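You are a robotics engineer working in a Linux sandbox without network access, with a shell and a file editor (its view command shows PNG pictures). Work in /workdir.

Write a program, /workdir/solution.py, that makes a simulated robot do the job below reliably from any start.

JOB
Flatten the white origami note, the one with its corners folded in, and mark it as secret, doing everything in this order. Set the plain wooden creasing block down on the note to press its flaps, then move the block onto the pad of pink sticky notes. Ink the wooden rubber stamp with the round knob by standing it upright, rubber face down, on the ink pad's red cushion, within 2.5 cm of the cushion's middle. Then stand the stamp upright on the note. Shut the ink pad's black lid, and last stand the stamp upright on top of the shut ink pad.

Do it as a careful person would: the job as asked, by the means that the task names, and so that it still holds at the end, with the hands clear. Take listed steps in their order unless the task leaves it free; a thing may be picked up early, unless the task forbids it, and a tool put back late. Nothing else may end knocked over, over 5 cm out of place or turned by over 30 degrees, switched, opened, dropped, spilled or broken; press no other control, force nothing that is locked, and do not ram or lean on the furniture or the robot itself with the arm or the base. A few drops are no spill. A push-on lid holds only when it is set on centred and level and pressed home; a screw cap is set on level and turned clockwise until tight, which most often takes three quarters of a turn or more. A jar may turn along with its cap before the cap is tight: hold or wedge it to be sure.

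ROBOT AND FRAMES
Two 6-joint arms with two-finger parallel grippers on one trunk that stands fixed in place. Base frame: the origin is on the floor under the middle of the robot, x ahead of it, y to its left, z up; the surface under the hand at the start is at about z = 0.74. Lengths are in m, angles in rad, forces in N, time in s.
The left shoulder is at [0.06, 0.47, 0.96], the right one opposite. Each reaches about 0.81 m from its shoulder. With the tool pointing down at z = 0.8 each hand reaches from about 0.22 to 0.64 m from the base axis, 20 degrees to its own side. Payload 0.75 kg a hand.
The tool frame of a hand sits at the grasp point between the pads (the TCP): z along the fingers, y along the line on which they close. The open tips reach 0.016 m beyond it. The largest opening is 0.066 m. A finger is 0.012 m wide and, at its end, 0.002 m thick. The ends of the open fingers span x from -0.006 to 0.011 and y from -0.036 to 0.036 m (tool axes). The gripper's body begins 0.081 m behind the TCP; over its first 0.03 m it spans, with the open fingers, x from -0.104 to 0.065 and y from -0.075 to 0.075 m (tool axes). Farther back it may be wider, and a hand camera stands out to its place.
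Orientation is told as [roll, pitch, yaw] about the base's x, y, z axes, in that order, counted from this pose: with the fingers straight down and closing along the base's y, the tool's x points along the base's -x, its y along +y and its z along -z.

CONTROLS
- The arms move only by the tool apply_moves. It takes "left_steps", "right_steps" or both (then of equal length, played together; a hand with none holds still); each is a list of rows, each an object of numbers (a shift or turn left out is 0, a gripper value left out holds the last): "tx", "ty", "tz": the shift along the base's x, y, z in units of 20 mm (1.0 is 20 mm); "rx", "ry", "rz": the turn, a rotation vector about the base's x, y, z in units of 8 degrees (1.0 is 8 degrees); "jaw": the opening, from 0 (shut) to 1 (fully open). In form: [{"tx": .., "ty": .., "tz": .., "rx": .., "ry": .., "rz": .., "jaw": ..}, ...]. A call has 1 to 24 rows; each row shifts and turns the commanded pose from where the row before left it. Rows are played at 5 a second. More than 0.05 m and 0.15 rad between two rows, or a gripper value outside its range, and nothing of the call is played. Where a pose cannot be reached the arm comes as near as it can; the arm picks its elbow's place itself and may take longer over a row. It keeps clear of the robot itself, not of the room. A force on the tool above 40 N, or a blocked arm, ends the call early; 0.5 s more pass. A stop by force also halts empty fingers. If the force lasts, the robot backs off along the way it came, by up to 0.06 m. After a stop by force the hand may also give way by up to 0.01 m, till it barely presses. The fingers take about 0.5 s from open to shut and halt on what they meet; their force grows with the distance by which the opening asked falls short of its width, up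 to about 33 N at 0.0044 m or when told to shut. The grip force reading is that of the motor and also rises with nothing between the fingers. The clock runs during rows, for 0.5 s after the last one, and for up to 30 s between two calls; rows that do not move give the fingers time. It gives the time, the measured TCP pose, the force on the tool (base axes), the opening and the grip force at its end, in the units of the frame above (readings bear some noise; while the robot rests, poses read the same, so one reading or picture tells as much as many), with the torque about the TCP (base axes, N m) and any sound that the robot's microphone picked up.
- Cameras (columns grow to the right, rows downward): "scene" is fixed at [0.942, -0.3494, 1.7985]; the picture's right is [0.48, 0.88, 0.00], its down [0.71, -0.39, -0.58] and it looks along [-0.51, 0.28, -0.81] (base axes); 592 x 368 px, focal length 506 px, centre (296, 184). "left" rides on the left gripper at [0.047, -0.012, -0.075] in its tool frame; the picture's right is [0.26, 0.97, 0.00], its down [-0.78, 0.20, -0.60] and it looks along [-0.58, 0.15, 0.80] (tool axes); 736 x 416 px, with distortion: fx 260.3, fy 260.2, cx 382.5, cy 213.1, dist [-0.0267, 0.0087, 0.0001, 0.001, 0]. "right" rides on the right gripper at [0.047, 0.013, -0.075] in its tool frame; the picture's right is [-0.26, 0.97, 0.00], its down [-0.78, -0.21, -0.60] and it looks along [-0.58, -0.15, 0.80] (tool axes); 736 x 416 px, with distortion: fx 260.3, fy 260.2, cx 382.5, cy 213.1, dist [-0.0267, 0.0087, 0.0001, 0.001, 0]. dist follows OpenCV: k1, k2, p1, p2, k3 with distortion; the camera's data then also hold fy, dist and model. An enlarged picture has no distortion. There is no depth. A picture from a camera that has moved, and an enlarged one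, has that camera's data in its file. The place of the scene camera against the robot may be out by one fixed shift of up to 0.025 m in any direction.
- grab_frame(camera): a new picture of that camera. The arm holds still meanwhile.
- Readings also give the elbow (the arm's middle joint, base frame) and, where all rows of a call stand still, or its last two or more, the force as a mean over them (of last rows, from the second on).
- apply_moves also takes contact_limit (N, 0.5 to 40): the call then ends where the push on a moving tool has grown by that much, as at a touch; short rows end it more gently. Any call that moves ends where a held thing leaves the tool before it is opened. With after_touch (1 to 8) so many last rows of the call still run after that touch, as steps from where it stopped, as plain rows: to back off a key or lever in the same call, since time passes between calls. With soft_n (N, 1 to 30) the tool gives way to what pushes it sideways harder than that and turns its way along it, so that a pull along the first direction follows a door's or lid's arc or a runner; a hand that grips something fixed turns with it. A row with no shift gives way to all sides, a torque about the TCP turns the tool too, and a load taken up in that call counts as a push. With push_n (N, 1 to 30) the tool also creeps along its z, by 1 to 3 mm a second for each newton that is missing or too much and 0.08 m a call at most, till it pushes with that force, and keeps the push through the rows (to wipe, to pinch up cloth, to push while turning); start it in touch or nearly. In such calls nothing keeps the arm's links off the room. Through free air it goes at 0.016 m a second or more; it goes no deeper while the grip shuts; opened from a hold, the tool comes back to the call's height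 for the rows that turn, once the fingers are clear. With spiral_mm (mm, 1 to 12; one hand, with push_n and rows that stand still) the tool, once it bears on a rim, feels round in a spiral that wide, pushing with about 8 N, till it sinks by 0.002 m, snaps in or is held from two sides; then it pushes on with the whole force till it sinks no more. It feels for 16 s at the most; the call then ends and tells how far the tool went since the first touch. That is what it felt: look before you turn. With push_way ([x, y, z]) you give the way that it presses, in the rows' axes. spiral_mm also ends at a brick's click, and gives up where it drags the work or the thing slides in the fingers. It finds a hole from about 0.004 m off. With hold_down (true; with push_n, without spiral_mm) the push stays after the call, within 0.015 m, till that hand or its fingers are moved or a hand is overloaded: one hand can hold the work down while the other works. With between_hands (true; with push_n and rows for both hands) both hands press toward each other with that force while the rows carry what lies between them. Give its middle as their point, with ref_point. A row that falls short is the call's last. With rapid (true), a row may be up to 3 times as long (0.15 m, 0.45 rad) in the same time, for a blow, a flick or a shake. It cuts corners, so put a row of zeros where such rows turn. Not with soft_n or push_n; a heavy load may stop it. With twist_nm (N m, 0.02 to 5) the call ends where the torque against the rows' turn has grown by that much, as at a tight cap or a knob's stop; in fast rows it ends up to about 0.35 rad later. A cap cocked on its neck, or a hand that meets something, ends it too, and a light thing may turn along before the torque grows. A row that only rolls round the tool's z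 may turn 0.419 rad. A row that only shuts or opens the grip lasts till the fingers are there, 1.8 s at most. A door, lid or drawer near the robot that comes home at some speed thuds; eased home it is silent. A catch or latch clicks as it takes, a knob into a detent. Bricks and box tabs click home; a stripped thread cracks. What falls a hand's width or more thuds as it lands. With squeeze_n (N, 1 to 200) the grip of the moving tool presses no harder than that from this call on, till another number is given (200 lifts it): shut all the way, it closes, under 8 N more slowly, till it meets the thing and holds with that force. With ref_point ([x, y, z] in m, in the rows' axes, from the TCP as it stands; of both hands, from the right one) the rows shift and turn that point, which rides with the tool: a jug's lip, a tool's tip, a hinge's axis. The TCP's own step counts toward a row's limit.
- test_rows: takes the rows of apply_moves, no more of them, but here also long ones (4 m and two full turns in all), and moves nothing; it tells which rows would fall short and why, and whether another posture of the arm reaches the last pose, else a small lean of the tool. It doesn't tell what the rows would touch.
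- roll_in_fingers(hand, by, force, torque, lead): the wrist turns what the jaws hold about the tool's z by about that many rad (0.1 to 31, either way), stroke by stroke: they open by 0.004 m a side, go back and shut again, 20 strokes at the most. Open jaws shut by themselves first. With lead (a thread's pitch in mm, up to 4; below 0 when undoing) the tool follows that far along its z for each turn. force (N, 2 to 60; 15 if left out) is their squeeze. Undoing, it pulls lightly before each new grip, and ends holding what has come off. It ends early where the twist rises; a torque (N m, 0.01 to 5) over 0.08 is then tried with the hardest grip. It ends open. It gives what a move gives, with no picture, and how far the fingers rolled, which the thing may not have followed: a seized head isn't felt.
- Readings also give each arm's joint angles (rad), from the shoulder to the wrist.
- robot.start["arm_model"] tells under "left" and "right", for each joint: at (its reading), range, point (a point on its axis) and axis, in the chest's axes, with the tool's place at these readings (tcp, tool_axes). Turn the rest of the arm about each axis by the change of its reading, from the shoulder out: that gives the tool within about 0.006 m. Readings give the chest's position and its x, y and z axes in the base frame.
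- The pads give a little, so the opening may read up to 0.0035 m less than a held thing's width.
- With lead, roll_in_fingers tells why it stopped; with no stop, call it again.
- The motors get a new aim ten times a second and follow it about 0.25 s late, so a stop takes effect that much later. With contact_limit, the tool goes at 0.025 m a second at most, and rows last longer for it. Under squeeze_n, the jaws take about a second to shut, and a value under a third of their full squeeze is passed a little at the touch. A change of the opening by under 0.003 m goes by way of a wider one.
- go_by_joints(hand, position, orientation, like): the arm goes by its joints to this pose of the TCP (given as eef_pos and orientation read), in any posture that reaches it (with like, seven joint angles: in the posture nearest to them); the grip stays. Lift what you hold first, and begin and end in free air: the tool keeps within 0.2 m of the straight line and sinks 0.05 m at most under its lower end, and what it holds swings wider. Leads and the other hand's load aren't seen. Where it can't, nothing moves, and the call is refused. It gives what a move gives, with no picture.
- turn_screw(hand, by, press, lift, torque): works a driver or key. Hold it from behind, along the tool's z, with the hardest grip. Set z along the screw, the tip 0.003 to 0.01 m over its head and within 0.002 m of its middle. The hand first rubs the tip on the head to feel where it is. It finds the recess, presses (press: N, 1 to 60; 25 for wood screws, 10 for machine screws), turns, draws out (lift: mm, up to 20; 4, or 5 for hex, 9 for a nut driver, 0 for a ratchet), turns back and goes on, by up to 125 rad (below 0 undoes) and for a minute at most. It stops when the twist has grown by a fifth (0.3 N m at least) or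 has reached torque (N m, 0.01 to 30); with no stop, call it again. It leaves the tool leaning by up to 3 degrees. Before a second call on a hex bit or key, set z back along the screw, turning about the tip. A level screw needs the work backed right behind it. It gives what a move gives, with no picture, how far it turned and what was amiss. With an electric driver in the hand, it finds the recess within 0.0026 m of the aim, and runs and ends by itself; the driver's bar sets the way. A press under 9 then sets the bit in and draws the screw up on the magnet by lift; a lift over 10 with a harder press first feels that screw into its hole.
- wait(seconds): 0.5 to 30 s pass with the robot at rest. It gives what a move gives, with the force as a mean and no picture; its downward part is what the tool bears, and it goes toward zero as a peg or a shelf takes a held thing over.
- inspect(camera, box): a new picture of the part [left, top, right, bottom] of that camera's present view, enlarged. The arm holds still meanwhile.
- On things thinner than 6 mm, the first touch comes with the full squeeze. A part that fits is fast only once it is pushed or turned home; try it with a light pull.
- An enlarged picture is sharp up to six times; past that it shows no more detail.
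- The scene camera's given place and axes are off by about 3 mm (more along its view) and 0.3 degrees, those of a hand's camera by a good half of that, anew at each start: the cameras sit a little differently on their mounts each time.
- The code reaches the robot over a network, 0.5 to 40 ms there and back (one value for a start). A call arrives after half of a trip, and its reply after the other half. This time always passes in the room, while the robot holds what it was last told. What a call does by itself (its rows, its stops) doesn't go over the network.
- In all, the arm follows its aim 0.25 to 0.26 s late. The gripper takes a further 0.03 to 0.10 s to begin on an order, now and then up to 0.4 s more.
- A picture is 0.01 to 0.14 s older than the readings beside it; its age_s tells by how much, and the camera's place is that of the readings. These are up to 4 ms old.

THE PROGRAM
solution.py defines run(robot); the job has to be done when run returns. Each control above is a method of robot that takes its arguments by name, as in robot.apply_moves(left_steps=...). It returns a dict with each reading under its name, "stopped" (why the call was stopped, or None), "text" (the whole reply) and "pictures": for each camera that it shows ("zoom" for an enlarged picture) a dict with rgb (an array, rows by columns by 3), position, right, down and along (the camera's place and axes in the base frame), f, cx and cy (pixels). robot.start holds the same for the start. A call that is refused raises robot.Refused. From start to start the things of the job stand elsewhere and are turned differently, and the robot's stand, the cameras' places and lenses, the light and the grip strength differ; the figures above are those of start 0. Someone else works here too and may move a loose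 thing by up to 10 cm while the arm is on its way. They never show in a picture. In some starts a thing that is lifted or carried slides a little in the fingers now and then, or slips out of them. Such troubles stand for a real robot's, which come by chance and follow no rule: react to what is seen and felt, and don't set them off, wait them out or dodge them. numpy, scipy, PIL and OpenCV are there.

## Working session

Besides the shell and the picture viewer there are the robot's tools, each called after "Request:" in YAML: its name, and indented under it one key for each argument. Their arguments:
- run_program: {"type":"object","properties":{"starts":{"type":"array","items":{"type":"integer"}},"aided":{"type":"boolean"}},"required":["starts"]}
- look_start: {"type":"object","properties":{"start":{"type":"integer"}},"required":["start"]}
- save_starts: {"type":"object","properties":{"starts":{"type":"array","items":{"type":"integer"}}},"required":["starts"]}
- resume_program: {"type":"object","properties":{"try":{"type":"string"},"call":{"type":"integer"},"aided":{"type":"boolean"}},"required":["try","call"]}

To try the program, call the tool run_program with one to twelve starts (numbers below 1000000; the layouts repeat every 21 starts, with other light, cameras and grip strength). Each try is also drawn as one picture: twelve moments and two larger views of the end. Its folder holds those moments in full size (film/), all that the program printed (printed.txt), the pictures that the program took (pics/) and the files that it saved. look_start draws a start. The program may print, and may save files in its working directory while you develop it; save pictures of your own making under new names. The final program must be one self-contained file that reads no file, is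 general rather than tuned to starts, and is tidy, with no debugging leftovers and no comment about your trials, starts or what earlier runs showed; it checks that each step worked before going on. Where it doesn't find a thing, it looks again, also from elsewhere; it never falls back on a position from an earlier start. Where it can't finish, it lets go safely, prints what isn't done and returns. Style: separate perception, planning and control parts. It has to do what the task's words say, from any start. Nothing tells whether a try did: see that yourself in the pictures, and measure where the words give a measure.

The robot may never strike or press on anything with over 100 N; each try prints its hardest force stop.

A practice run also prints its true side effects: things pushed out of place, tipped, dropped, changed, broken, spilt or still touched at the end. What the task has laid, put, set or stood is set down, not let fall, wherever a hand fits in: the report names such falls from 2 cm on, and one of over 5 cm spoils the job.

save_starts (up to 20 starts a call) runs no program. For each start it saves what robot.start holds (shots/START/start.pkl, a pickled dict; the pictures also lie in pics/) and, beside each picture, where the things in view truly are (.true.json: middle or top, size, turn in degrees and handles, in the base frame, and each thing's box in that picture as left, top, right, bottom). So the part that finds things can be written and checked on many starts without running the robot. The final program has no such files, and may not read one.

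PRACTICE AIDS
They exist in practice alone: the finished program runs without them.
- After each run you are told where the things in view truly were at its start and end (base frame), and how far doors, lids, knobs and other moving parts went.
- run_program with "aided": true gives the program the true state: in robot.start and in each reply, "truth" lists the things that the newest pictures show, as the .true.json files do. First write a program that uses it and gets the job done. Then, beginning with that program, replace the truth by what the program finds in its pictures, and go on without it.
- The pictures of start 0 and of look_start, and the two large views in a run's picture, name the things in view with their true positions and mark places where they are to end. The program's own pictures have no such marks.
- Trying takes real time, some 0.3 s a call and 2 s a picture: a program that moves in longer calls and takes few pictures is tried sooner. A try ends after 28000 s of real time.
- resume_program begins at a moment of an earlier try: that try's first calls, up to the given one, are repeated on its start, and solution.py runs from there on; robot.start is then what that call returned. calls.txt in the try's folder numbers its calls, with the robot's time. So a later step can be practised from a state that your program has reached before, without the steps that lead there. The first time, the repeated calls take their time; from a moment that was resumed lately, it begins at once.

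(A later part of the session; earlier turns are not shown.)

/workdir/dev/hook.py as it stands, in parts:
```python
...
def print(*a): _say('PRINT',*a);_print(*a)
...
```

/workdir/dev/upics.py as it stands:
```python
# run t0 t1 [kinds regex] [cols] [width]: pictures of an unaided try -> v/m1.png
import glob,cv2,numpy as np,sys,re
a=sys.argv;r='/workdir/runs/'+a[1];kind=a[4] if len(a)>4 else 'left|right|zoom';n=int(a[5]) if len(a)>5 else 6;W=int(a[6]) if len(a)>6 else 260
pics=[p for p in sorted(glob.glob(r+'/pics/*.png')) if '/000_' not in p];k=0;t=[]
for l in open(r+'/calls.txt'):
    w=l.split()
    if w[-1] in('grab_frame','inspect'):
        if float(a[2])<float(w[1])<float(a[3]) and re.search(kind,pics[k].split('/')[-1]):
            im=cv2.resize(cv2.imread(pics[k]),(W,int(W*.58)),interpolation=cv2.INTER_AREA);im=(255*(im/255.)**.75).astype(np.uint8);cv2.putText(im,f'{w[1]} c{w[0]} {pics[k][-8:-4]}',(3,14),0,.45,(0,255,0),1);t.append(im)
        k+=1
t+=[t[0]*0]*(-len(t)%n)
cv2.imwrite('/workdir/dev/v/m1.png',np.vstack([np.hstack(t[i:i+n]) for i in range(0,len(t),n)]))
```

View /workdir/dev/v/m1.png

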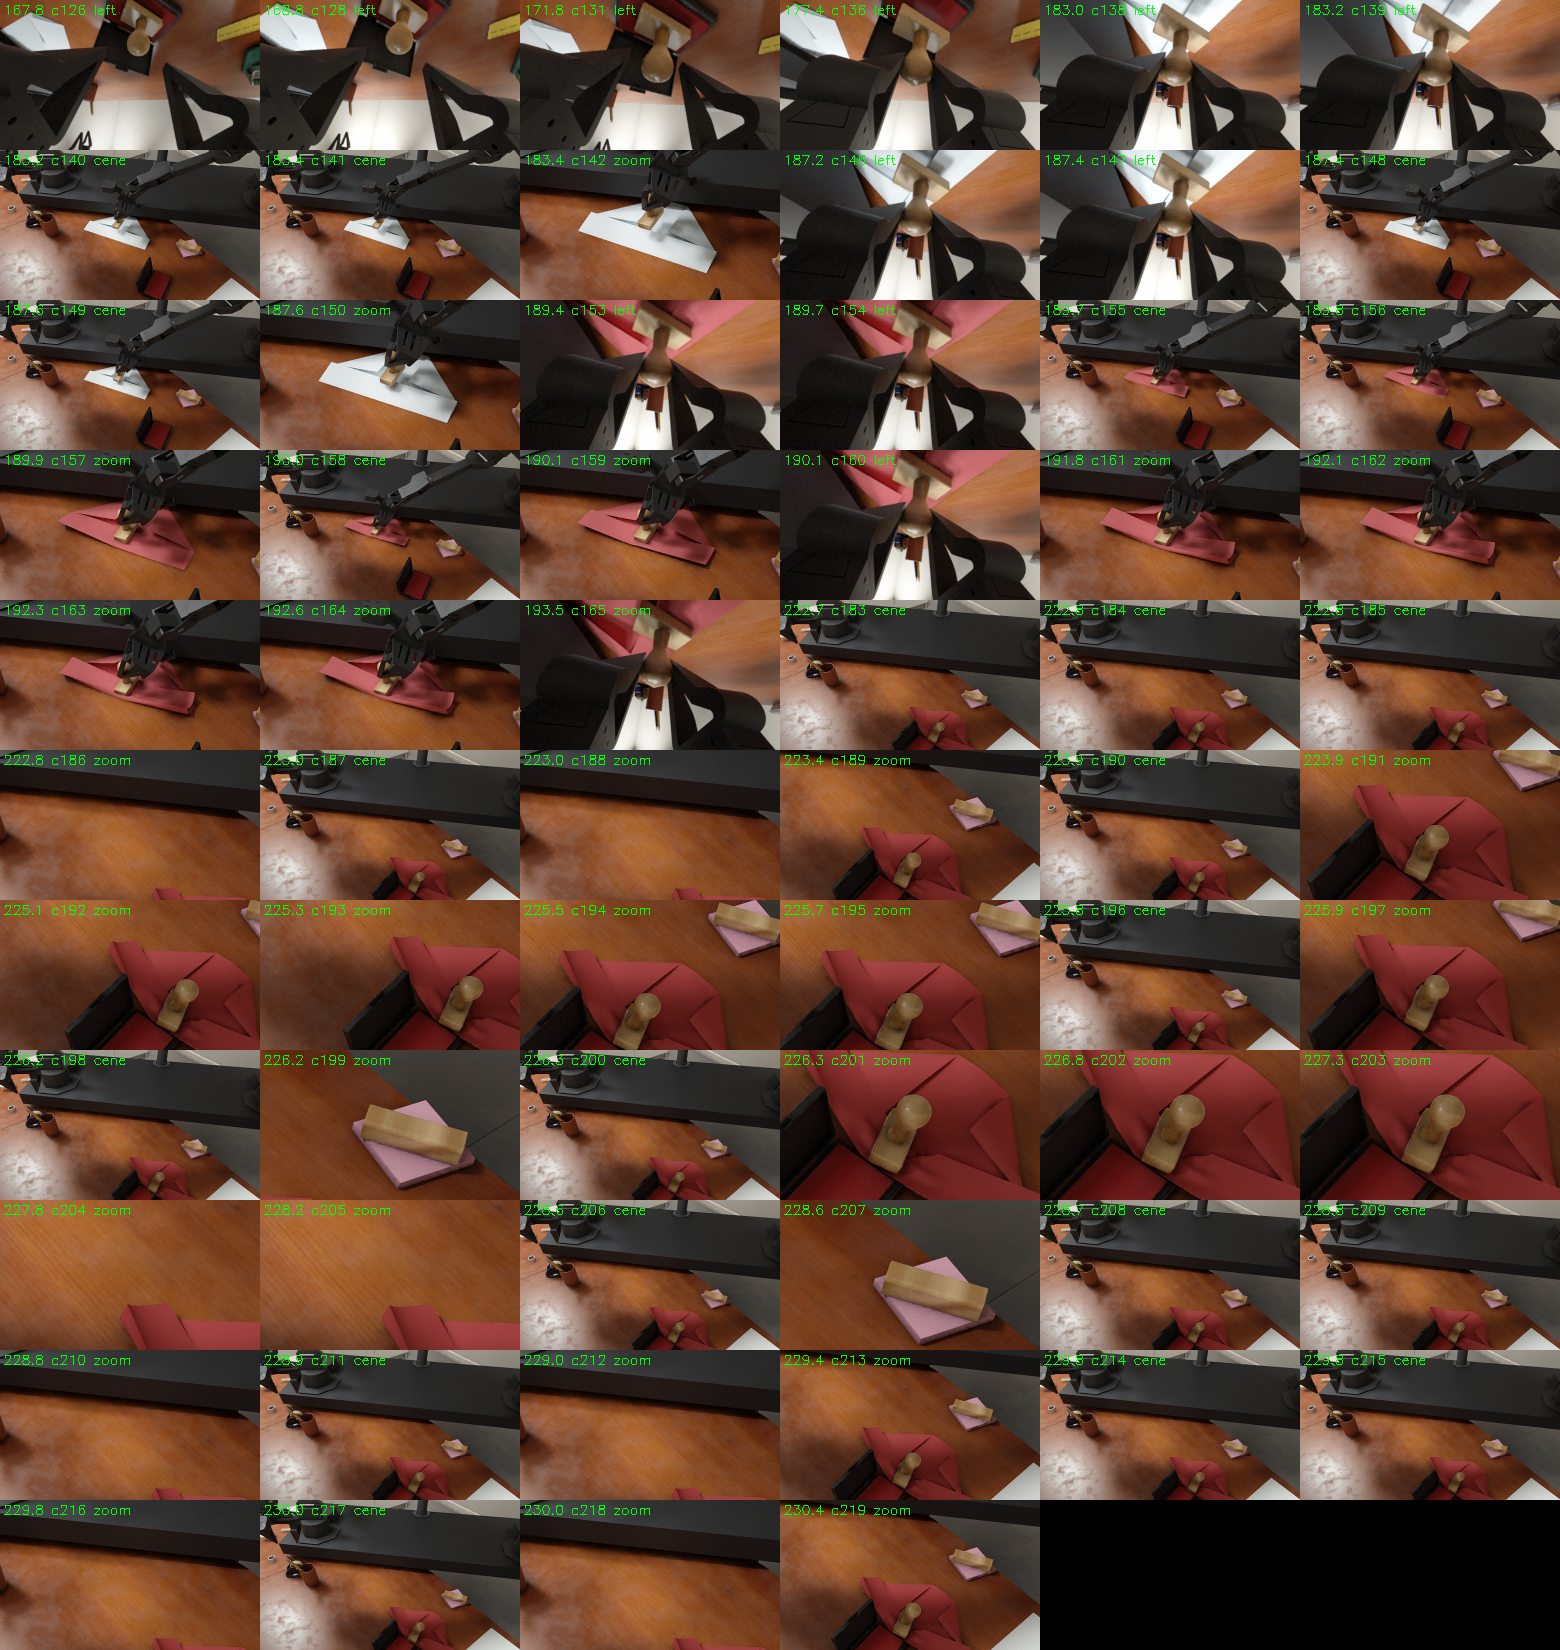

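```bash
cd /workdir/dev && export OPENBLAS_NUM_THREADS=1; python3 upics.py 042_start137 187.3 194 'left|zoom' 3 520; grep -n "def dab" -A22 ../src/d_control.py; grep -n "def let_go_at" -A22 ../src/d_control.py
```

```text
77:    def dab(self, tool, back):
78-        """Dip toward a pose and rise to another in one quick stroke."""
79-        dip = self.chain.solve(tool)
80-        legs = self._rows_through(dip, STEADY), self._rows_through(self.chain.solve(back), STEADY, start=dip)
81-        self._play([{key: sum(row[key] for row in rows) for key in rows[0]} for rows in legs], rapid=True)
82-
83-    def set_opening(self, opening, rows=5):
84-        self._play(self._jaw_rows(opening, rows) + [STILL])
85-
86-    def grip_rising(self, squeeze):
87-        """Shut the jaws while the hand begins to rise, so that they do not wedge the thing downward."""
88-        rows = self._rows_through(self.chain.solve(shift(0, 0, 0.006) @ self.tool), 0.0025)
89-        self._play([{**row, "jaw": 0.0} for row in rows], squeeze_n=squeeze)
90-
91-    def let_go_at(self, tool, opening):
92-        """Come down on a pose and open the jaws on arriving, so that the hand never bears on what lies there."""
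93-        self.reach(shift(0, 0, 0.01) @ tool)
94-        self._play(self._rows_through(self.chain.solve(tool), GENTLE) + self._jaw_rows(opening, 4))
95-
96-    def _rows_through(self, postures, pace, start=None):
97-        """Rows that lead through postures, starting and ending softly."""
98-        path = np.unwrap(np.vstack([self.posture if start is None else start, postures]), axis=0) - self.offsets
99-        tools = self.chain.tool(path)
91:    def let_go_at(self, tool, opening):
92-        """Come down on a pose and open the jaws on arriving, so that the hand never bears on what lies there."""
93-        self.reach(shift(0, 0, 0.01) @ tool)
94-        self._play(self._rows_through(self.chain.solve(tool), GENTLE) + self._jaw_rows(opening, 4))
95-
96-    def _rows_through(self, postures, pace, start=None):
97-        """Rows that lead through postures, starting and ending softly."""
98-        path = np.unwrap(np.vstack([self.posture if start is None else start, postures]), axis=0) - self.offsets
99-        tools = self.chain.tool(path)
100-        efforts = [max(norm(b[:3, 3] - a[:3, 3]) / pace, max(norm(turn_between(a, b)), abs(swing).max()) / (4 * pace))
101-                   for a, b, swing in zip(tools, tools[1:], np.diff(path, axis=0))]
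102-        progress = np.append(0, np.cumsum(efforts))
103-        count = int(np.ceil(progress[-1])) + 1
104-        speeds = np.minimum(np.minimum(np.arange(count), np.arange(count)[::-1]) + 1, 2)
105-        marks = np.append(0, np.cumsum(speeds)) / speeds.sum() * progress[-1]
106-        path = np.column_stack([np.interp(marks, progress, joint) for joint in path.T])
107-        slacks, turning = [self.slack], np.ptp(path, axis=0) > 0.0015
108-        for swing in np.diff(path, axis=0):
109-            slacks.append(np.clip(slacks[-1] + turning * swing / 0.0007, -1, 1))
110-        self.slack = slacks[-1]
111-        commands = self._commands(path, np.array(slacks))
112-        return [row for a, b in zip(commands, commands[1:]) for row in self._rows(a, b)]
113-
```

View /workdir/dev/v/m1.png

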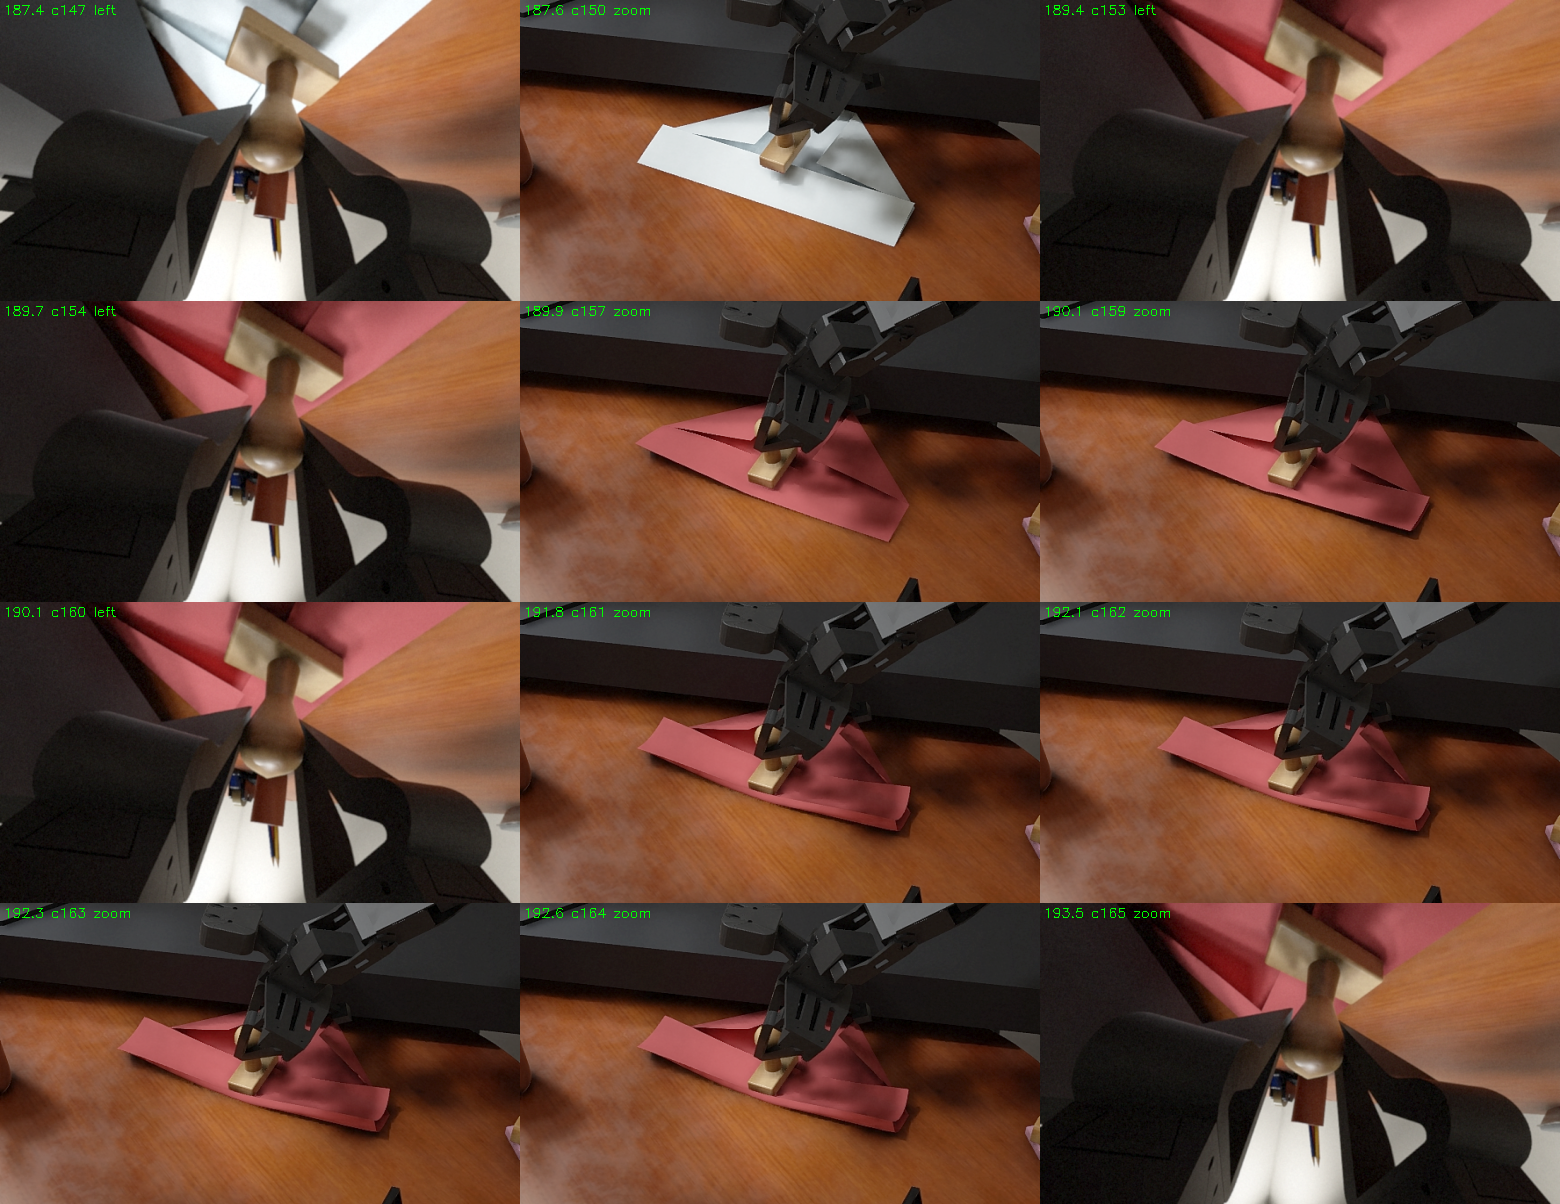

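```bash
cd /workdir && cat > solution.py <<'EOF'
def run(robot):
    print(robot.start["stopped"])
    print(robot.start["text"][:1500])
EOF
sed -n '1,76p;113,215p' src/d_control.py
```

```text
# ======================================================================================
# Control
# ======================================================================================

ROW_UNITS = np.repeat([0.02, 8 * DEG], 3)
LONGEST_SHIFT, LONGEST_TURN, MOST_ROWS = 0.045, 0.14, 24
BRISK, STEADY, GENTLE = 0.035, 0.02, 0.008  # metres a row
STILL = {"tz": 0.0}


class Arm:
    """Moves one arm to true poses, making up for the sag and the friction of its soft joints."""
    # Each joint trails its command: by a sag, and by its friction in the way it last turned. Both grow with load.
    SAG_PER_LEVER = np.array([0, -46, -24, 0, 0, 0]) / 1000
    FRICTION, FRICTION_PER_LEVER = np.array([[2.3, 8, 5.5, 2, 2.3, 2.8], [0, 21, 0, 0, 0, 0]]) / 1000

    def __init__(self, rig, side):
        self.rig, self.side, self.chain = rig, side, rig.calibration.chains[side]
        self.slack = np.zeros(6)  # where each joint's command stands within its friction band, from -1 to 1

    @property
    def offsets(self):
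        return self.rig.calibration.offsets[self.side]

    @property
    def reading(self):
        return self.chain.posture(self.rig.readings[f"{self.side}_joint angles"])

    @property
    def posture(self):
        return self.reading + self.offsets

    @property
    def tool(self):
        return self.chain.tool(self.posture)

    @property
    def opening(self):
        return max(self.rig.readings[f"{self.side}_opening"], 0.0)

    def holds_something(self):
        """Whether the jaws stay apart when they are given the time to shut."""
        self.rig.call("wait", seconds=1)
        return self.opening > 0.008

    def follow(self, postures, pace):
        self._play(self._rows_through(postures, pace))

    def move(self, tool, pace=GENTLE):
        self.follow(self.chain.solve(tool), pace)

    def reach(self, tool, pace=GENTLE, tolerance=0.003):
        """Go straight to a pose nearby and correct what is left over."""
        for _ in range(4):
            if not differ(self.tool, tool, tolerance, 1.5 * DEG):
                break
            self.move(tool, pace)
            if norm(self.tool[:3, 3] - tool[:3, 3]) > 0.014:
                raise Setback(f"the {self.side} hand falls short of where it should go")

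    def lower_till_borne(self, tool, step=0.003):
        """Come down on a pose in small steps till the hand no longer follows, then take the pressure off."""
        self.reach(shift(0, 0, 3 * step) @ tool)
        self.move(shift(0, 0, -2 * step) @ self.tool, step / 2)
        surplus = 0.0
        for _ in range(10):
            height = self.tool[Z, 3]
            self.move(shift(0, 0, -step) @ self.tool)
            sunk = height - self.tool[Z, 3]
            surplus = surplus + step - sunk if sunk < 0.75 * step else 0.0
            if sunk < 0.5 * step and surplus > (0.004 if height < tool[Z, 3] + step else 0.007):
                return self._play(self._rows(np.eye(4), shift(0, 0, surplus)))
        raise Setback(f"nothing bears the {self.side} hand")


    def _commands(self, readings, slacks):
        """The tool poses to command so that the joints come to these readings."""
        _, fore, tool = self.chain.links(readings)
        outward = turn(Z, readings[:, 0])[:, :3, X]
        elbow = ((fore[:, :3, 3] - self.chain.shoulder) * outward).sum(1)
        hand = ((self.chain.wrist(tool) + 0.4 * self.chain.hand * tool[:, :3, Z]) * outward).sum(1)
        levers = np.zeros_like(readings)
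        levers[:, 1], levers[:, 2] = hand + 0.3 * elbow, hand - elbow
        friction = self.FRICTION + self.FRICTION_PER_LEVER * levers
        return self.chain.tool(readings + self.SAG_PER_LEVER * levers + friction * slacks)

    @staticmethod
    def _rows(start, end):
        move = np.append(end[:3, 3] - start[:3, 3], turn_between(start, end))
        count = int(max(norm(move[:3]) / LONGEST_SHIFT, norm(move[3:]) / LONGEST_TURN)) + 1
        return [dict(zip(("tx", "ty", "tz", "rx", "ry", "rz"), map(float, move / count / ROW_UNITS)))] * count

    def _jaw_rows(self, opening, count):
        widths = np.linspace(self.opening, opening, count + 1)[1:]
        return [{"jaw": float(min(width / FULL_OPENING, 1))} for width in widths]

    def _play(self, rows, **options):
        for start in range(0, len(rows), MOST_ROWS):
            reply = self.rig.call("apply_moves", **{f"{self.side}_steps": rows[start:start + MOST_ROWS]}, **options)
            if reply["stopped"]:
                self.slack = -np.sign(self.SAG_PER_LEVER)  # a stop drops the command's lead, so the arm sags
                raise Setback(f"a move was {reply['stopped'].partition(';')[0]}")


class Rig:
    """The robot: its latest readings, its arms and its cameras."""

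    def __init__(self, robot):
        self.robot, self.readings = robot, dict(robot.start)
        chest = np.array(robot.start["chest position"])
        chains = {side: Chain(robot.start["arm_model"][side], chest) for side in ("left", "right")}
        self.calibration = Calibration(chains)
        self.arms = {side: Arm(self, side) for side in chains}

    def call(self, control, **arguments):
        try:
            reply = getattr(self.robot, control)(**arguments)
        except self.robot.Refused as refusal:
            raise Setback(f"{control} was refused: {refusal}") from refusal
        self.readings.update(reply)
        return reply

    def shoot(self, camera, part=None):
        """A new picture from a camera, or an enlarged one of a part of its view."""
        if part is None:
            picture = self.call("grab_frame", camera=camera)["pictures"][camera]
        else:
            picture = self.call("inspect", camera=camera, box=[int(edge) for edge in part])["pictures"]["zoom"]
        view = View.from_picture(picture, [])
        return Shot(camera, view, view.pose, {side: arm.reading for side, arm in self.arms.items()},
                    {side: arm.opening for side, arm in self.arms.items()})
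```

Request:
resume_program:
  try: "042_start137"
  call: 152

```text
start 137: the program ran to its end; ended at 189 s after 0 calls; force stops 0; side effects: stamp is still touched; picture: runs/043_start137/film.png
truly, at the start (base frame, m): creasing block middle [0.342, -0.338, 0.752], turned -61.0 degrees; folded note middle [0.248, -0.135, 0.744], its own corners [[0.261, -0.103, 0.761], [0.244, -0.169, 0.76], [0.221, -0.272, 0.752], [0.291, -0.002, 0.751]], 58% lying open; sticky notes middle [0.31, 0.154, 0.745], turned -66.0 degrees; rubber stamp middle [0.549, -0.24, 0.777], turned -135.0 degrees; ink pad middle [0.499, 0.047, 0.746], turned 164.0 degrees; ink pad lid middle [0.485, -0.001, 0.784], turned to 100.1 degrees (shut 0.0, open 178.0); pencil middle [0.331, -0.417, 0.827], turned -134.0 degrees; colored pencil middle [0.326, -0.422, 0.826], turned -135.0 degrees; colored pencil middle [0.32, -0.428, 0.827], turned -136.0 degrees; pencil pot middle [0.313, -0.409, 0.788], turned -135.0 degrees; eraser middle [0.283, -0.443, 0.749], turned -79.0 degrees; tape spool middle [0.263, -0.491, 0.784], turned -65.0 degrees; tape roll middle [0.261, -0.487, 0.783], turned -65.0 degrees; tape dispenser middle [0.262, -0.49, 0.768], turned -65.0 degrees; pen cap middle [0.215, -0.486, 0.745], turned 157.0 degrees; letter sheet middle [0.597, 0.286, 0.74], its own corners [[0.566, 0.46, 0.74], [0.421, 0.3, 0.74], [0.629, 0.113, 0.74], [0.773, 0.273, 0.74]], 100% lying open
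truly, at the end (base frame, m): creasing block middle [0.309, 0.153, 0.762], turned -111.0 degrees; folded note middle [0.247, -0.134, 0.743], its own corners [[0.26, -0.102, 0.761], [0.243, -0.169, 0.76], [0.22, -0.271, 0.745], [0.29, -0.002, 0.748]], 59% lying open; sticky notes middle [0.31, 0.154, 0.745], turned -66.0 degrees; rubber stamp middle [0.254, -0.146, 0.777], turned -14.0 degrees; ink pad middle [0.499, 0.047, 0.746], turned 164.0 degrees; ink pad lid middle [0.485, -0.001, 0.784], turned to 100.1 degrees (shut 0.0, open 178.0); pencil middle [0.331, -0.417, 0.827], turned -134.0 degrees; colored pencil middle [0.32, -0.428, 0.827], turned -136.0 degrees; colored pencil middle [0.326, -0.422, 0.826], turned -135.0 degrees; pencil pot middle [0.313, -0.409, 0.788], turned -135.0 degrees; tape spool middle [0.263, -0.491, 0.784], turned -65.0 degrees; tape roll middle [0.261, -0.487, 0.783], turned -65.0 degrees; eraser middle [0.283, -0.443, 0.749], turned -79.0 degrees; tape dispenser middle [0.262, -0.49, 0.768], turned -65.0 degrees; black pen middle [0.192, -0.54, 0.745], turned 157.0 degrees; used-up tape core middle [0.202, -0.654, 0.749], turned -135.0 degrees
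truly, parts that move: ink pad lid turns from 0 (shut) to 178 (open) degrees: 100.1 at the start, 100.1 to 100.1 on the way, 100.1 at the end; crayon case lid turns from 0 (shut) to 115 (open) degrees: -0 at the start, -0 to -0 on the way, -0 at the end; hole punch lever turns from 0 (shut) to 27 (open) degrees: -0 at the start, -0 to -0 on the way, -0 at the end; embosser lever turns from 0 (shut) to 18 (open) degrees: -0 at the start, -0 to -0 on the way, -0 at the end
None
clock: 189.4
left_eef_pos: [0.2539, -0.145, 0.7894]
left_orientation: [-0.016, -0.554, -1.534]
left_contact_force: [-6.3, 19.0, 17.0]
left_moment: [0.38, 0.04, -0.09]
left_opening: 0.0245
left_gripper_force: 20.5
left_joint angles: [1.21, 0.93, 0.0, 1.094, 0.321, 0.616, -0.546]
left_elbow: [0.1583, 0.2121, 1.091]
left hand out of reach, approached as far as the arm can: row 1 (row 1: the arm would meet the robot's body; short by 0.005 m and 0.0 rad)
right_eef_pos: [0.3448, -0.421, 0.9967]
right_orientation: [-0.016, -0.009, 0.199]
right_contact_force: [5.8, 1.8, -1.7]
right_moment: [0.05, -0.03, 0.02]
right_opening: 0.066
right_gripper_force: 0.1
right_joint angles: [0.18, -0.211, 0.0, 2.014, -0.016, 1.33, -0.016]
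right_elbow: [0.056, -0.4711, 1.266]
left joints allow a turn about the tool's z of: [0.175, -2.618]
chest position: [-0.0002, 0.0001, 0.96]
chest axes: [[1.0, 0.0, 0.0002], [0.0, 1.0, -0.0002], [-0.0002, 0.0002, 1.0]]
```

```bash
cd /workdir/dev && export OPENBLAS_NUM_THREADS=1; grep -n wait ../runs/042_start143/calls.txt | tr '\n' ';'; python3 upics.py 042_start143 215 310 'left|right|zoom|scene' 6 260
```

```text
66:66 91.4 s wait;96:96 132.6 s wait;135:135 178.7 s wait;215:215 240.9 s wait;274:274 284.9 s wait;316:316 324.3 s wait;353:353 360.4 s wait;388:388 398.9 s wait;428:428 437.6 s wait;468:468 473.3 s wait;516:516 514.3 s wait;557:557 554.1 s wait;
```

View /workdir/dev/v/m1.png

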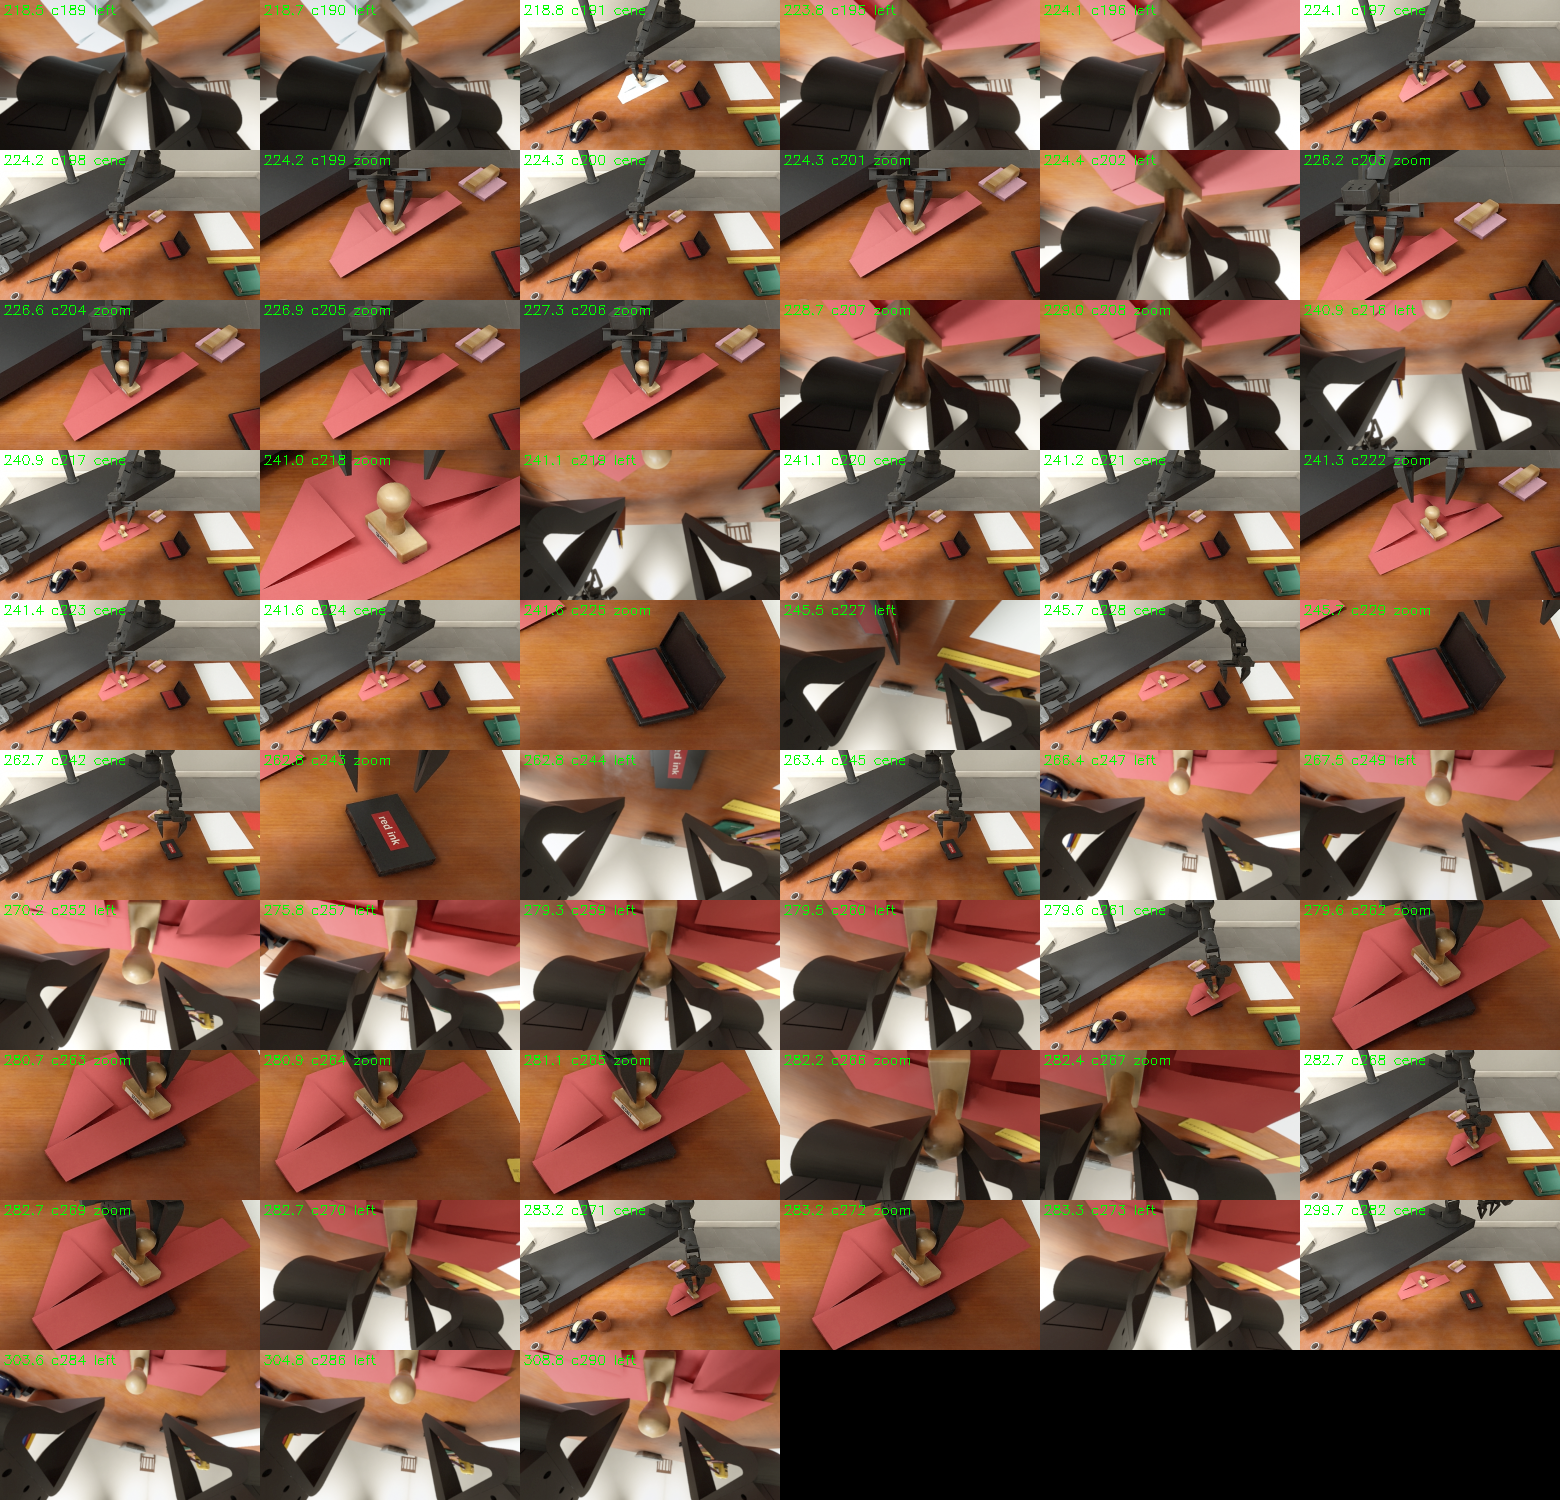

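```bash
cd /workdir && grep -n "^class \|^def " src/b_perception.py; sed -n '/^class Eyes/,$p' src/b_perception.py
```

```text
16:class View:
135:class Sighting:
151:class Matches:
169:def outline(view, shape, pose, count=90):
205:def match_edges(view, shape, pose, solids, reach, count=120):
227:def refine(view, shape, pose, solids, spread, anchor=None, reaches=(7, 5, 4, 3, 3), count=120):
251:def outline_evidence(view, colour, pixels, normals, probe):
258:def slide_outline(view, shape, pose, radius, stride, count=60):
270:def best_resting_fit(view, guesses, solids, radius, spread, keep=3):
285:def track(view, world, name, spread=RESTING, pose=None):
296:def work_grid(spacing, height):
308:def colour_patches(view, world, name, count=6):
331:def plausible(view, world, name, pose):
342:def surprise(world, name, pose):
349:def search_at(view, world, name, place, spread=RESTING, toppled=False):
362:def search(view, world, name, spread=RESTING, toppled=False):
372:def consensus(views, world, name):
388:def find_in_hand(view, world, name, tool, grasp):
403:def pot_evidence(view, feet):
427:def find_pencil_pot(views, world):
439:def seen_through(view, points):
447:def pot_solids(views, pose):
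461:class Shot:
470:class Calibration:
591:class Eyes:
class Eyes:
    """Keeps the world in step with what the cameras show."""

    def __init__(self, rig, world):
        self.shoot, self.calibration, self.world = rig.shoot, rig.calibration, world

    def view(self, camera):
        return self.calibration.view(self.shoot(camera))

    def zoom(self, shot, name, pose):
        """An enlarged picture of a thing's place in a shot."""
        view, middle = self.calibration.view(shot), carry(pose, [0, 0, 0.025])
        height = np.clip(view.scale(middle) * ZOOM_FIELD[name], view.size[Y] / 6, view.size[Y])
        half = view.size * height / view.size[Y] / 2
        centre = np.clip(view.project(middle), half, view.size - half)
        return self.shoot(shot.camera, np.append(centre - half, centre + half))

    def confirm(self, view, name, spread=RESTING):
        """Whether the view shows a thing about where it should be; if so, its pose is brought up to date."""
        if name not in self.world.poses:
            return False
        sighting = track(view, self.world, name, spread)
        if sighting.sure:
            self.world.poses[name] = sighting.pose
        return sighting.sure

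    def seek(self, shot, name, upright=False):
        """Search a shot for a thing and check the likely places enlarged. Gives the enlargement that shows it."""
        spread = RESTING if shot.camera == "scene" else NEAR_HAND
        lies = (False, True) if name in (BLOCK, STAMP) and not upright else (False,)
        best, pose, proof = SURE, None, None
        for candidate in search(self.calibration.view(shot), self.world, name, spread)[:4]:
            if best < CONVINCING and candidate.score > 0.25:
                closer = self.zoom(shot, name, candidate.pose)
                for toppled in lies:
                    found = search_at(self.calibration.view(closer), self.world, name, candidate.pose, spread, toppled)
                    score = found.score - surprise(self.world, name, found.pose)
                    if score > best and (found.shown > 0.55 or found.score > 0.95):
                        best, pose, proof = score, found.pose, closer
                    if best > 1:
                        break
        if proof:
            self.world.poses[name] = pose
        return proof

    def cross_check(self, shots):
        """Find the pencil pot and what is still missing; the wooden things, easily mistaken, need two witnesses."""
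        views = [self.calibration.view(shot) for shot in shots]
        pot = find_pencil_pot(views, self.world)
        if pot is not None:
            closer = self.calibration.view(self.zoom(self.shoot("scene"), POT, pot @ shift(0, 0, 0.08)))
            self.world.clutter = pot_solids(views + [closer], pot)
        for name in [name for name in THINGS if name in (STAMP, BLOCK) or name not in self.world.poses]:
            self.world.poses[name] = consensus(views, self.world, name)
            if self.world.poses[name] is None:
                del self.world.poses[name]

    def locate(self, name, side=None):
        """Find a thing, first by a hand's camera if one is near. False if no camera shows it from where it stands."""
        near = self.shoot(side) if side else None
        if name == NOTE and name in self.world.poses:
            self.read_note_colour(filter(None, (self.shoot("scene"), near)))
        if near and self.confirm(self.calibration.view(near), name, NEAR_HAND):
            return True
        scene = self.shoot("scene")
        known = self.world.poses.get(name)
        found = (known is not None and self.confirm(self.calibration.view(self.zoom(scene, name, known)), name)
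                 or known is not None and name in (NOTE, STICKY) and self.glimpse(name, side) > 0.15
                 or self.seek(scene, name) or near and self.seek(near, name)
                 or known is not None and name == PAD and self.read_lid(side))
        if found and near:
            self.confirm(self.calibration.view(near), name, NEAR_HAND)
        return bool(found)

    def close_up(self, camera, name):
        """A camera's enlarged view of a thing's last place."""
        return self.calibration.view(self.zoom(self.shoot(camera), name, self.world.poses[name]))

    def close_views(self, name, side):
        """Views of a thing's last place: the scene camera's enlarged, and that of a hand if one is near."""
        views = [self.close_up("scene", name)] + ([self.view(side)] if side else [])
        return [view.suited_to(self.world.poses[name][:3, 3]) for view in views]

    def glimpse(self, name, side):
        """How far the little that shows of a hidden thing speaks for (above 0) or against its last place."""
        pose, solids = self.world.settled(name), self.world.solids(without=(name, NOTE))
        seen = [refine(view, self.world.shape(name), pose, solids, NEAR_HAND) for view in self.close_views(name, side)]
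        fitting = sum(part.shown * part.support for part in seen if part.fill > 0.2 and gap(part.pose, pose) < 0.012)
        return 4 * fitting - 3 * sum(part.shown for part in seen)

    def review(self):
        """Find again whatever the scene camera no longer shows at its place; gives what is still missing."""
        view, missing = self.view("scene"), [name for name in THINGS if name not in self.world.poses]
        for name, pose in list(self.world.poses.items()):
            seen = refine(view, self.world.shape(name), pose, self.world.solids(without=(name, NOTE)), RESTING)
            if seen.shown > 0.4 and (not seen.sure or gap(seen.pose, pose) > 0.008) and not self.locate(name):
                missing.append(name)
        return missing

    def in_hand(self, side, name, tool, grasp):
        """The tool's pose in the frame of the thing that it holds."""
        sighting = find_in_hand(self.view(side), self.world, name, tool, grasp)
        return inv(sighting.pose) @ tool if sighting.sure else grasp

    def read_lid(self, side=None):
        """Bring the lid's angle up to date; False if it cannot be seen."""
        pose, solids = self.world.settled(PAD), self.world.solids(without=(PAD, NOTE))
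        views = self.close_views(PAD, side)
        scores = np.array([[refine(view, pad_shape(angle), pose, solids, NEAR_HAND, reaches=(14, 10, 7, 5, 3)).score
                            for view in views] for angle in LID_ANGLES])
        best = (scores.mean(1) + 0.05 * np.isclose(LID_ANGLES, self.world.lid_angle)).argmax()
        if scores[best].max() > SURE:
            self.world.lid_angle = LID_ANGLES[best]
        return scores[best].max() > SURE

    def read_block_side(self, views):
        """See which of its faces the block lies on; False if the views do not show it at its last place."""
        pose, solids = self.world.settled(BLOCK), self.world.solids(without=(BLOCK, NOTE))
        place, rated = pose @ inv(nearest_rest(BLOCK, pose)), []
        for rest, heading in product(resting_poses(BLOCK, False) + resting_poses(BLOCK, True), (0, np.pi)):
            guesses = [(SHAPES[BLOCK], place @ turn(Z, heading) @ rest)]
            seen = [best_resting_fit(view, guesses, solids, 0.015, NEAR_HAND) for view in views]
            support = np.average([part.support for part in seen], weights=[part.shown ** 2 + 0.01 for part in seen])
            rated.append((support - 0.02 * (lean(rest) > 0), max(seen, key=lambda part: part.score).pose))
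        support, pose = max(rated, key=lambda entry: entry[0])
        if support > SURE:
            self.world.poses[BLOCK] = pose
        return support > SURE

    def read_note_colour(self, shots):
        """See whether the note has taken the ink's colour."""
        spots, votes = carry(self.world.poses[NOTE], NOTE_SHEET.skin(0.02)), {"white": 0, "inked": 0}
        for view in map(self.calibration.view, shots):
            shown = view.shows(spots, self.world.solids(without=(NOTE,)))
            for colour in votes:
                votes[colour] += view.colour_at(colour, view.project(spots)[None])[0] @ shown
        if max(votes.values()) > 5:
            self.world.note_colour = max(votes, key=votes.get)

    def bare_desk(self, spots):
        """For each spot, the share of its surroundings that the scene camera shows as bare desk."""
        view = self.view("scene")
        around = spots[:, None] + [(x, y, 0) for x, y in product(np.linspace(-0.05, 0.05, 7), repeat=2)]
        return (view.colour_at("desk", view.project(around)) * view.frames(around)).mean(1)
```

```bash
cd /workdir && sed -n '186,216p' runs/042_start143/calls.txt | tr '\n' ';'; echo; sed -n '246,262p' runs/042_start143/calls.txt | tr '\n' ';'; echo; ls dev; cat dev/dabs.py; cat dev/x_mark.py; cat build.sh
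```

```text
186 214.6 s inspect;187 217.4 s apply_moves;188 218.5 s apply_moves;189 218.5 s grab_frame;190 218.7 s grab_frame;191 218.8 s grab_frame;192 221.8 s apply_moves;193 222.9 s apply_moves;194 223.8 s apply_moves;195 223.8 s grab_frame;196 224.1 s grab_frame;197 224.1 s grab_frame;198 224.2 s grab_frame;199 224.2 s inspect;200 224.3 s grab_frame;201 224.3 s inspect;202 224.4 s grab_frame;203 226.2 s inspect;204 226.6 s inspect;205 226.9 s inspect;206 227.3 s inspect;207 228.7 s inspect;208 229.0 s inspect;209 231.4 s apply_moves;210 232.5 s apply_moves;211 233.4 s apply_moves;212 236.3 s apply_moves;213 238.2 s apply_moves;214 239.4 s apply_moves;215 240.9 s wait;216 240.9 s grab_frame;
246 266.3 s apply_moves;247 266.4 s grab_frame;248 267.5 s apply_moves;249 267.5 s grab_frame;250 268.5 s apply_moves;251 270.2 s apply_moves;252 270.2 s grab_frame;253 271.2 s apply_moves;254 272.5 s apply_moves;255 273.8 s apply_moves;256 275.8 s apply_moves;257 275.8 s grab_frame;258 279.3 s apply_moves;259 279.3 s grab_frame;260 279.5 s grab_frame;261 279.6 s grab_frame;262 279.6 s inspect;
an1.py
an2.py
an3.py
an4.py
col.py
common.py
dabs.py
ed.py
final_029.py
final_040.py
final_042.py
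force.py
fric.py
fric2.py
fric3.py
fric4.py
grips.py
herr.pkl
herr.py
herr.txt
hook.py
jfit.py
kin0.py
mark.py
mont.py
pics.py
replay.py
shape.py
sm.sh
src_029
src_040
src_042
t_black.py
t_cal.py
t_lid2.py
t_lid3.py
t_lie.py
t_lie2.py
t_mem.py
t_plan.py
t_post.py
t_pot.py
t_pot2.py
t_pot3.py
t_right.py
t_scene.py
t_shift.py
t_shift2.py
t_side.py
t_str.py
t_tmp.py
tr.sh
upics.py
v
verify.py
verify2.py
vis0.py
x_creep.py
x_dab.py
x_dab2.py
x_drop.py
x_fell.py
x_knob.py
x_mark.py
x_note.py
x_skew.py
from common import *
out=[]
for r in sorted(glob.glob('/workdir/runs/'+sys.argv[1]+'*/log.pkl')):
    D=pickle.load(open(r,'rb'));L=[e for e in D['log'] if e['kind']=='call'];C=chains(D['start'])
    und=[l.split('[(')[-1].split(',')[0] for l in open(r[:-7]+'trace.txt') if 'DAB' in l];o=[];k=0
    for i,e in enumerate(L):
        if e['args'].get('rapid') and NOTE in e['truth']:
            s=[x for x in e['args'] if x.endswith('_steps')][0][:-6];ch=C[s];q=ch.posture(e['reply'][s+'_joint angles']);T=ch.tool(q)
            rad=(T[:3,3]-ch.shoulder)[:2];R=norm(rad);rad/=R
            Jz=np.array([(ch.tool(q+1e-4*d)-T)[2,3]/1e-4 for d in np.eye(6)])
            d=(true_pose(L[min(i+3,len(L)-1)]['truth'][NOTE])-true_pose(L[i-1]['truth'][NOTE]))[:2,3]*1e3
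            o.append(f"{und[k][:5] if k<len(und) else '?'}:{d@rad:.0f},{rad[0]*d[1]-rad[1]*d[0]:.0f}");k+=1
    if o: out.append((R,f"{r.split('/')[-2].replace('_start','/')} {s[0]} R{R:.2f} t{np.degrees(np.arccos(-T[2,2])):.0f} "+' '.join(o)))
for R,l in sorted(out): print(l)
_steps=Job.steps
Job.steps=lambda s:[_steps(s)[i] for i in (0,3,4)]
#!/bin/sh
cd /workdir
if [ "$1" = final ]; then cat src/*.py > solution.py; else cat src/*.py dev/hook.py $1 > solution.py; fi
python3 -c "import ast;ast.parse(open('solution.py').read())" && wc -l solution.py
```

Request:
resume_program:
  try: "042_start143"
  call: 194

```text
start 143: the program ran to its end; ended at 224 s after 0 calls; force stops 0; side effects: stamp is still touched; picture: runs/044_start143/film.png
truly, at the start (base frame, m): creasing block middle [0.464, -0.287, 0.752], turned 177.0 degrees; folded note middle [0.319, -0.064, 0.744], its own corners [[0.331, -0.032, 0.761], [0.314, -0.098, 0.76], [0.292, -0.202, 0.752], [0.362, 0.069, 0.751]], 58% lying open; sticky notes middle [0.349, 0.19, 0.745], turned 89.0 degrees; rubber stamp middle [0.584, -0.163, 0.777], turned -135.0 degrees; ink pad middle [0.559, 0.046, 0.746], turned -30.0 degrees; ink pad lid middle [0.584, 0.089, 0.784], turned to 100.1 degrees (shut 0.0, open 178.0); pencil middle [0.402, -0.346, 0.827], turned -134.0 degrees; colored pencil middle [0.396, -0.352, 0.826], turned -135.0 degrees; colored pencil middle [0.39, -0.357, 0.827], turned -136.0 degrees; pencil pot middle [0.383, -0.339, 0.788], turned -135.0 degrees; eraser middle [0.354, -0.372, 0.749], turned -79.0 degrees; tape spool middle [0.333, -0.42, 0.784], turned -65.0 degrees; tape roll middle [0.331, -0.416, 0.783], turned -65.0 degrees; tape dispenser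 middle [0.332, -0.419, 0.768], turned -65.0 degrees; pen cap middle [0.286, -0.415, 0.745], turned 157.0 degrees; letter sheet middle [0.668, 0.357, 0.74], its own corners [[0.637, 0.531, 0.74], [0.492, 0.37, 0.74], [0.7, 0.183, 0.74], [0.844, 0.344, 0.74]], 100% lying open
truly, at the end (base frame, m): creasing block middle [0.35, 0.19, 0.762], turned -90.0 degrees; folded note middle [0.314, -0.052, 0.76], its own corners [[0.324, -0.022, 0.776], [0.312, -0.085, 0.763], [0.29, -0.189, 0.742], [0.346, 0.078, 0.796]], 56% lying open; sticky notes middle [0.356, 0.189, 0.745], turned 89.0 degrees; rubber stamp middle [0.323, -0.059, 0.811], turned -9.0 degrees; ink pad middle [0.56, 0.047, 0.746], turned -30.0 degrees; ink pad lid middle [0.585, 0.091, 0.784], turned to 100.2 degrees (shut 0.0, open 178.0); tape spool middle [0.333, -0.42, 0.784], turned -65.0 degrees; tape roll middle [0.331, -0.416, 0.783], turned -65.0 degrees; colored pencil middle [0.39, -0.357, 0.827], turned -136.0 degrees; colored pencil middle [0.396, -0.352, 0.826], turned -135.0 degrees; pencil middle [0.402, -0.346, 0.827], turned -134.0 degrees; tape dispenser middle [0.332, -0.419, 0.768], turned -65.0 degrees; black pen middle [0.263, -0.469, 0.745], turned 157.0 degrees; pencil pot middle [0.383, -0.339, 0.788], turned -135.0 degrees; used-up tape core middle [0.272, -0.583, 0.749], turned -135.0 degrees; pen cap middle [0.286, -0.415, 0.745], turned 157.0 degrees
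truly, parts that move: ink pad lid turns from 0 (shut) to 178 (open) degrees: 100.1 at the start, 100.1 to 100.2 on the way, 100.2 at the end; crayon case lid turns from 0 (shut) to 115 (open) degrees: -0 at the start, -0 to -0 on the way, -0 at the end; hole punch lever turns from 0 (shut) to 27 (open) degrees: -0 at the start, -0 to -0 on the way, -0 at the end
None
clock: 223.8
left_eef_pos: [0.3398, -0.0566, 0.8103]
left_orientation: [0.215, -0.703, -1.119]
left_contact_force: [0.8, 3.5, -5.4]
left_moment: [-0.23, 0.1, -0.28]
left_opening: 0.0207
left_gripper_force: 19.8
left_joint angles: [1.164, 0.702, 0.0, 1.56, -0.934, 0.305, 0.946]
left_elbow: [0.155, 0.2498, 1.1511]
right_eef_pos: [0.3446, -0.4995, 1.0011]
right_orientation: [-0.01, 0.002, -0.117]
right_contact_force: [3.5, 0.3, -1.1]
right_moment: [0.02, -0.06, 0.0]
right_opening: 0.0658
right_gripper_force: 0.1
right_joint angles: [-0.096, -0.216, 0.0, 2.005, -0.01, 1.356, 0.023]
right_elbow: [0.054, -0.4688, 1.2659]
left joints allow a turn about the tool's z of: [4.014, -2.094]
chest position: [-0.0, 0.0, 0.96]
chest axes: [[1.0, 0.0, 0.0], [0.0, 1.0, 0.0], [0.0, 0.0, 1.0]]
```

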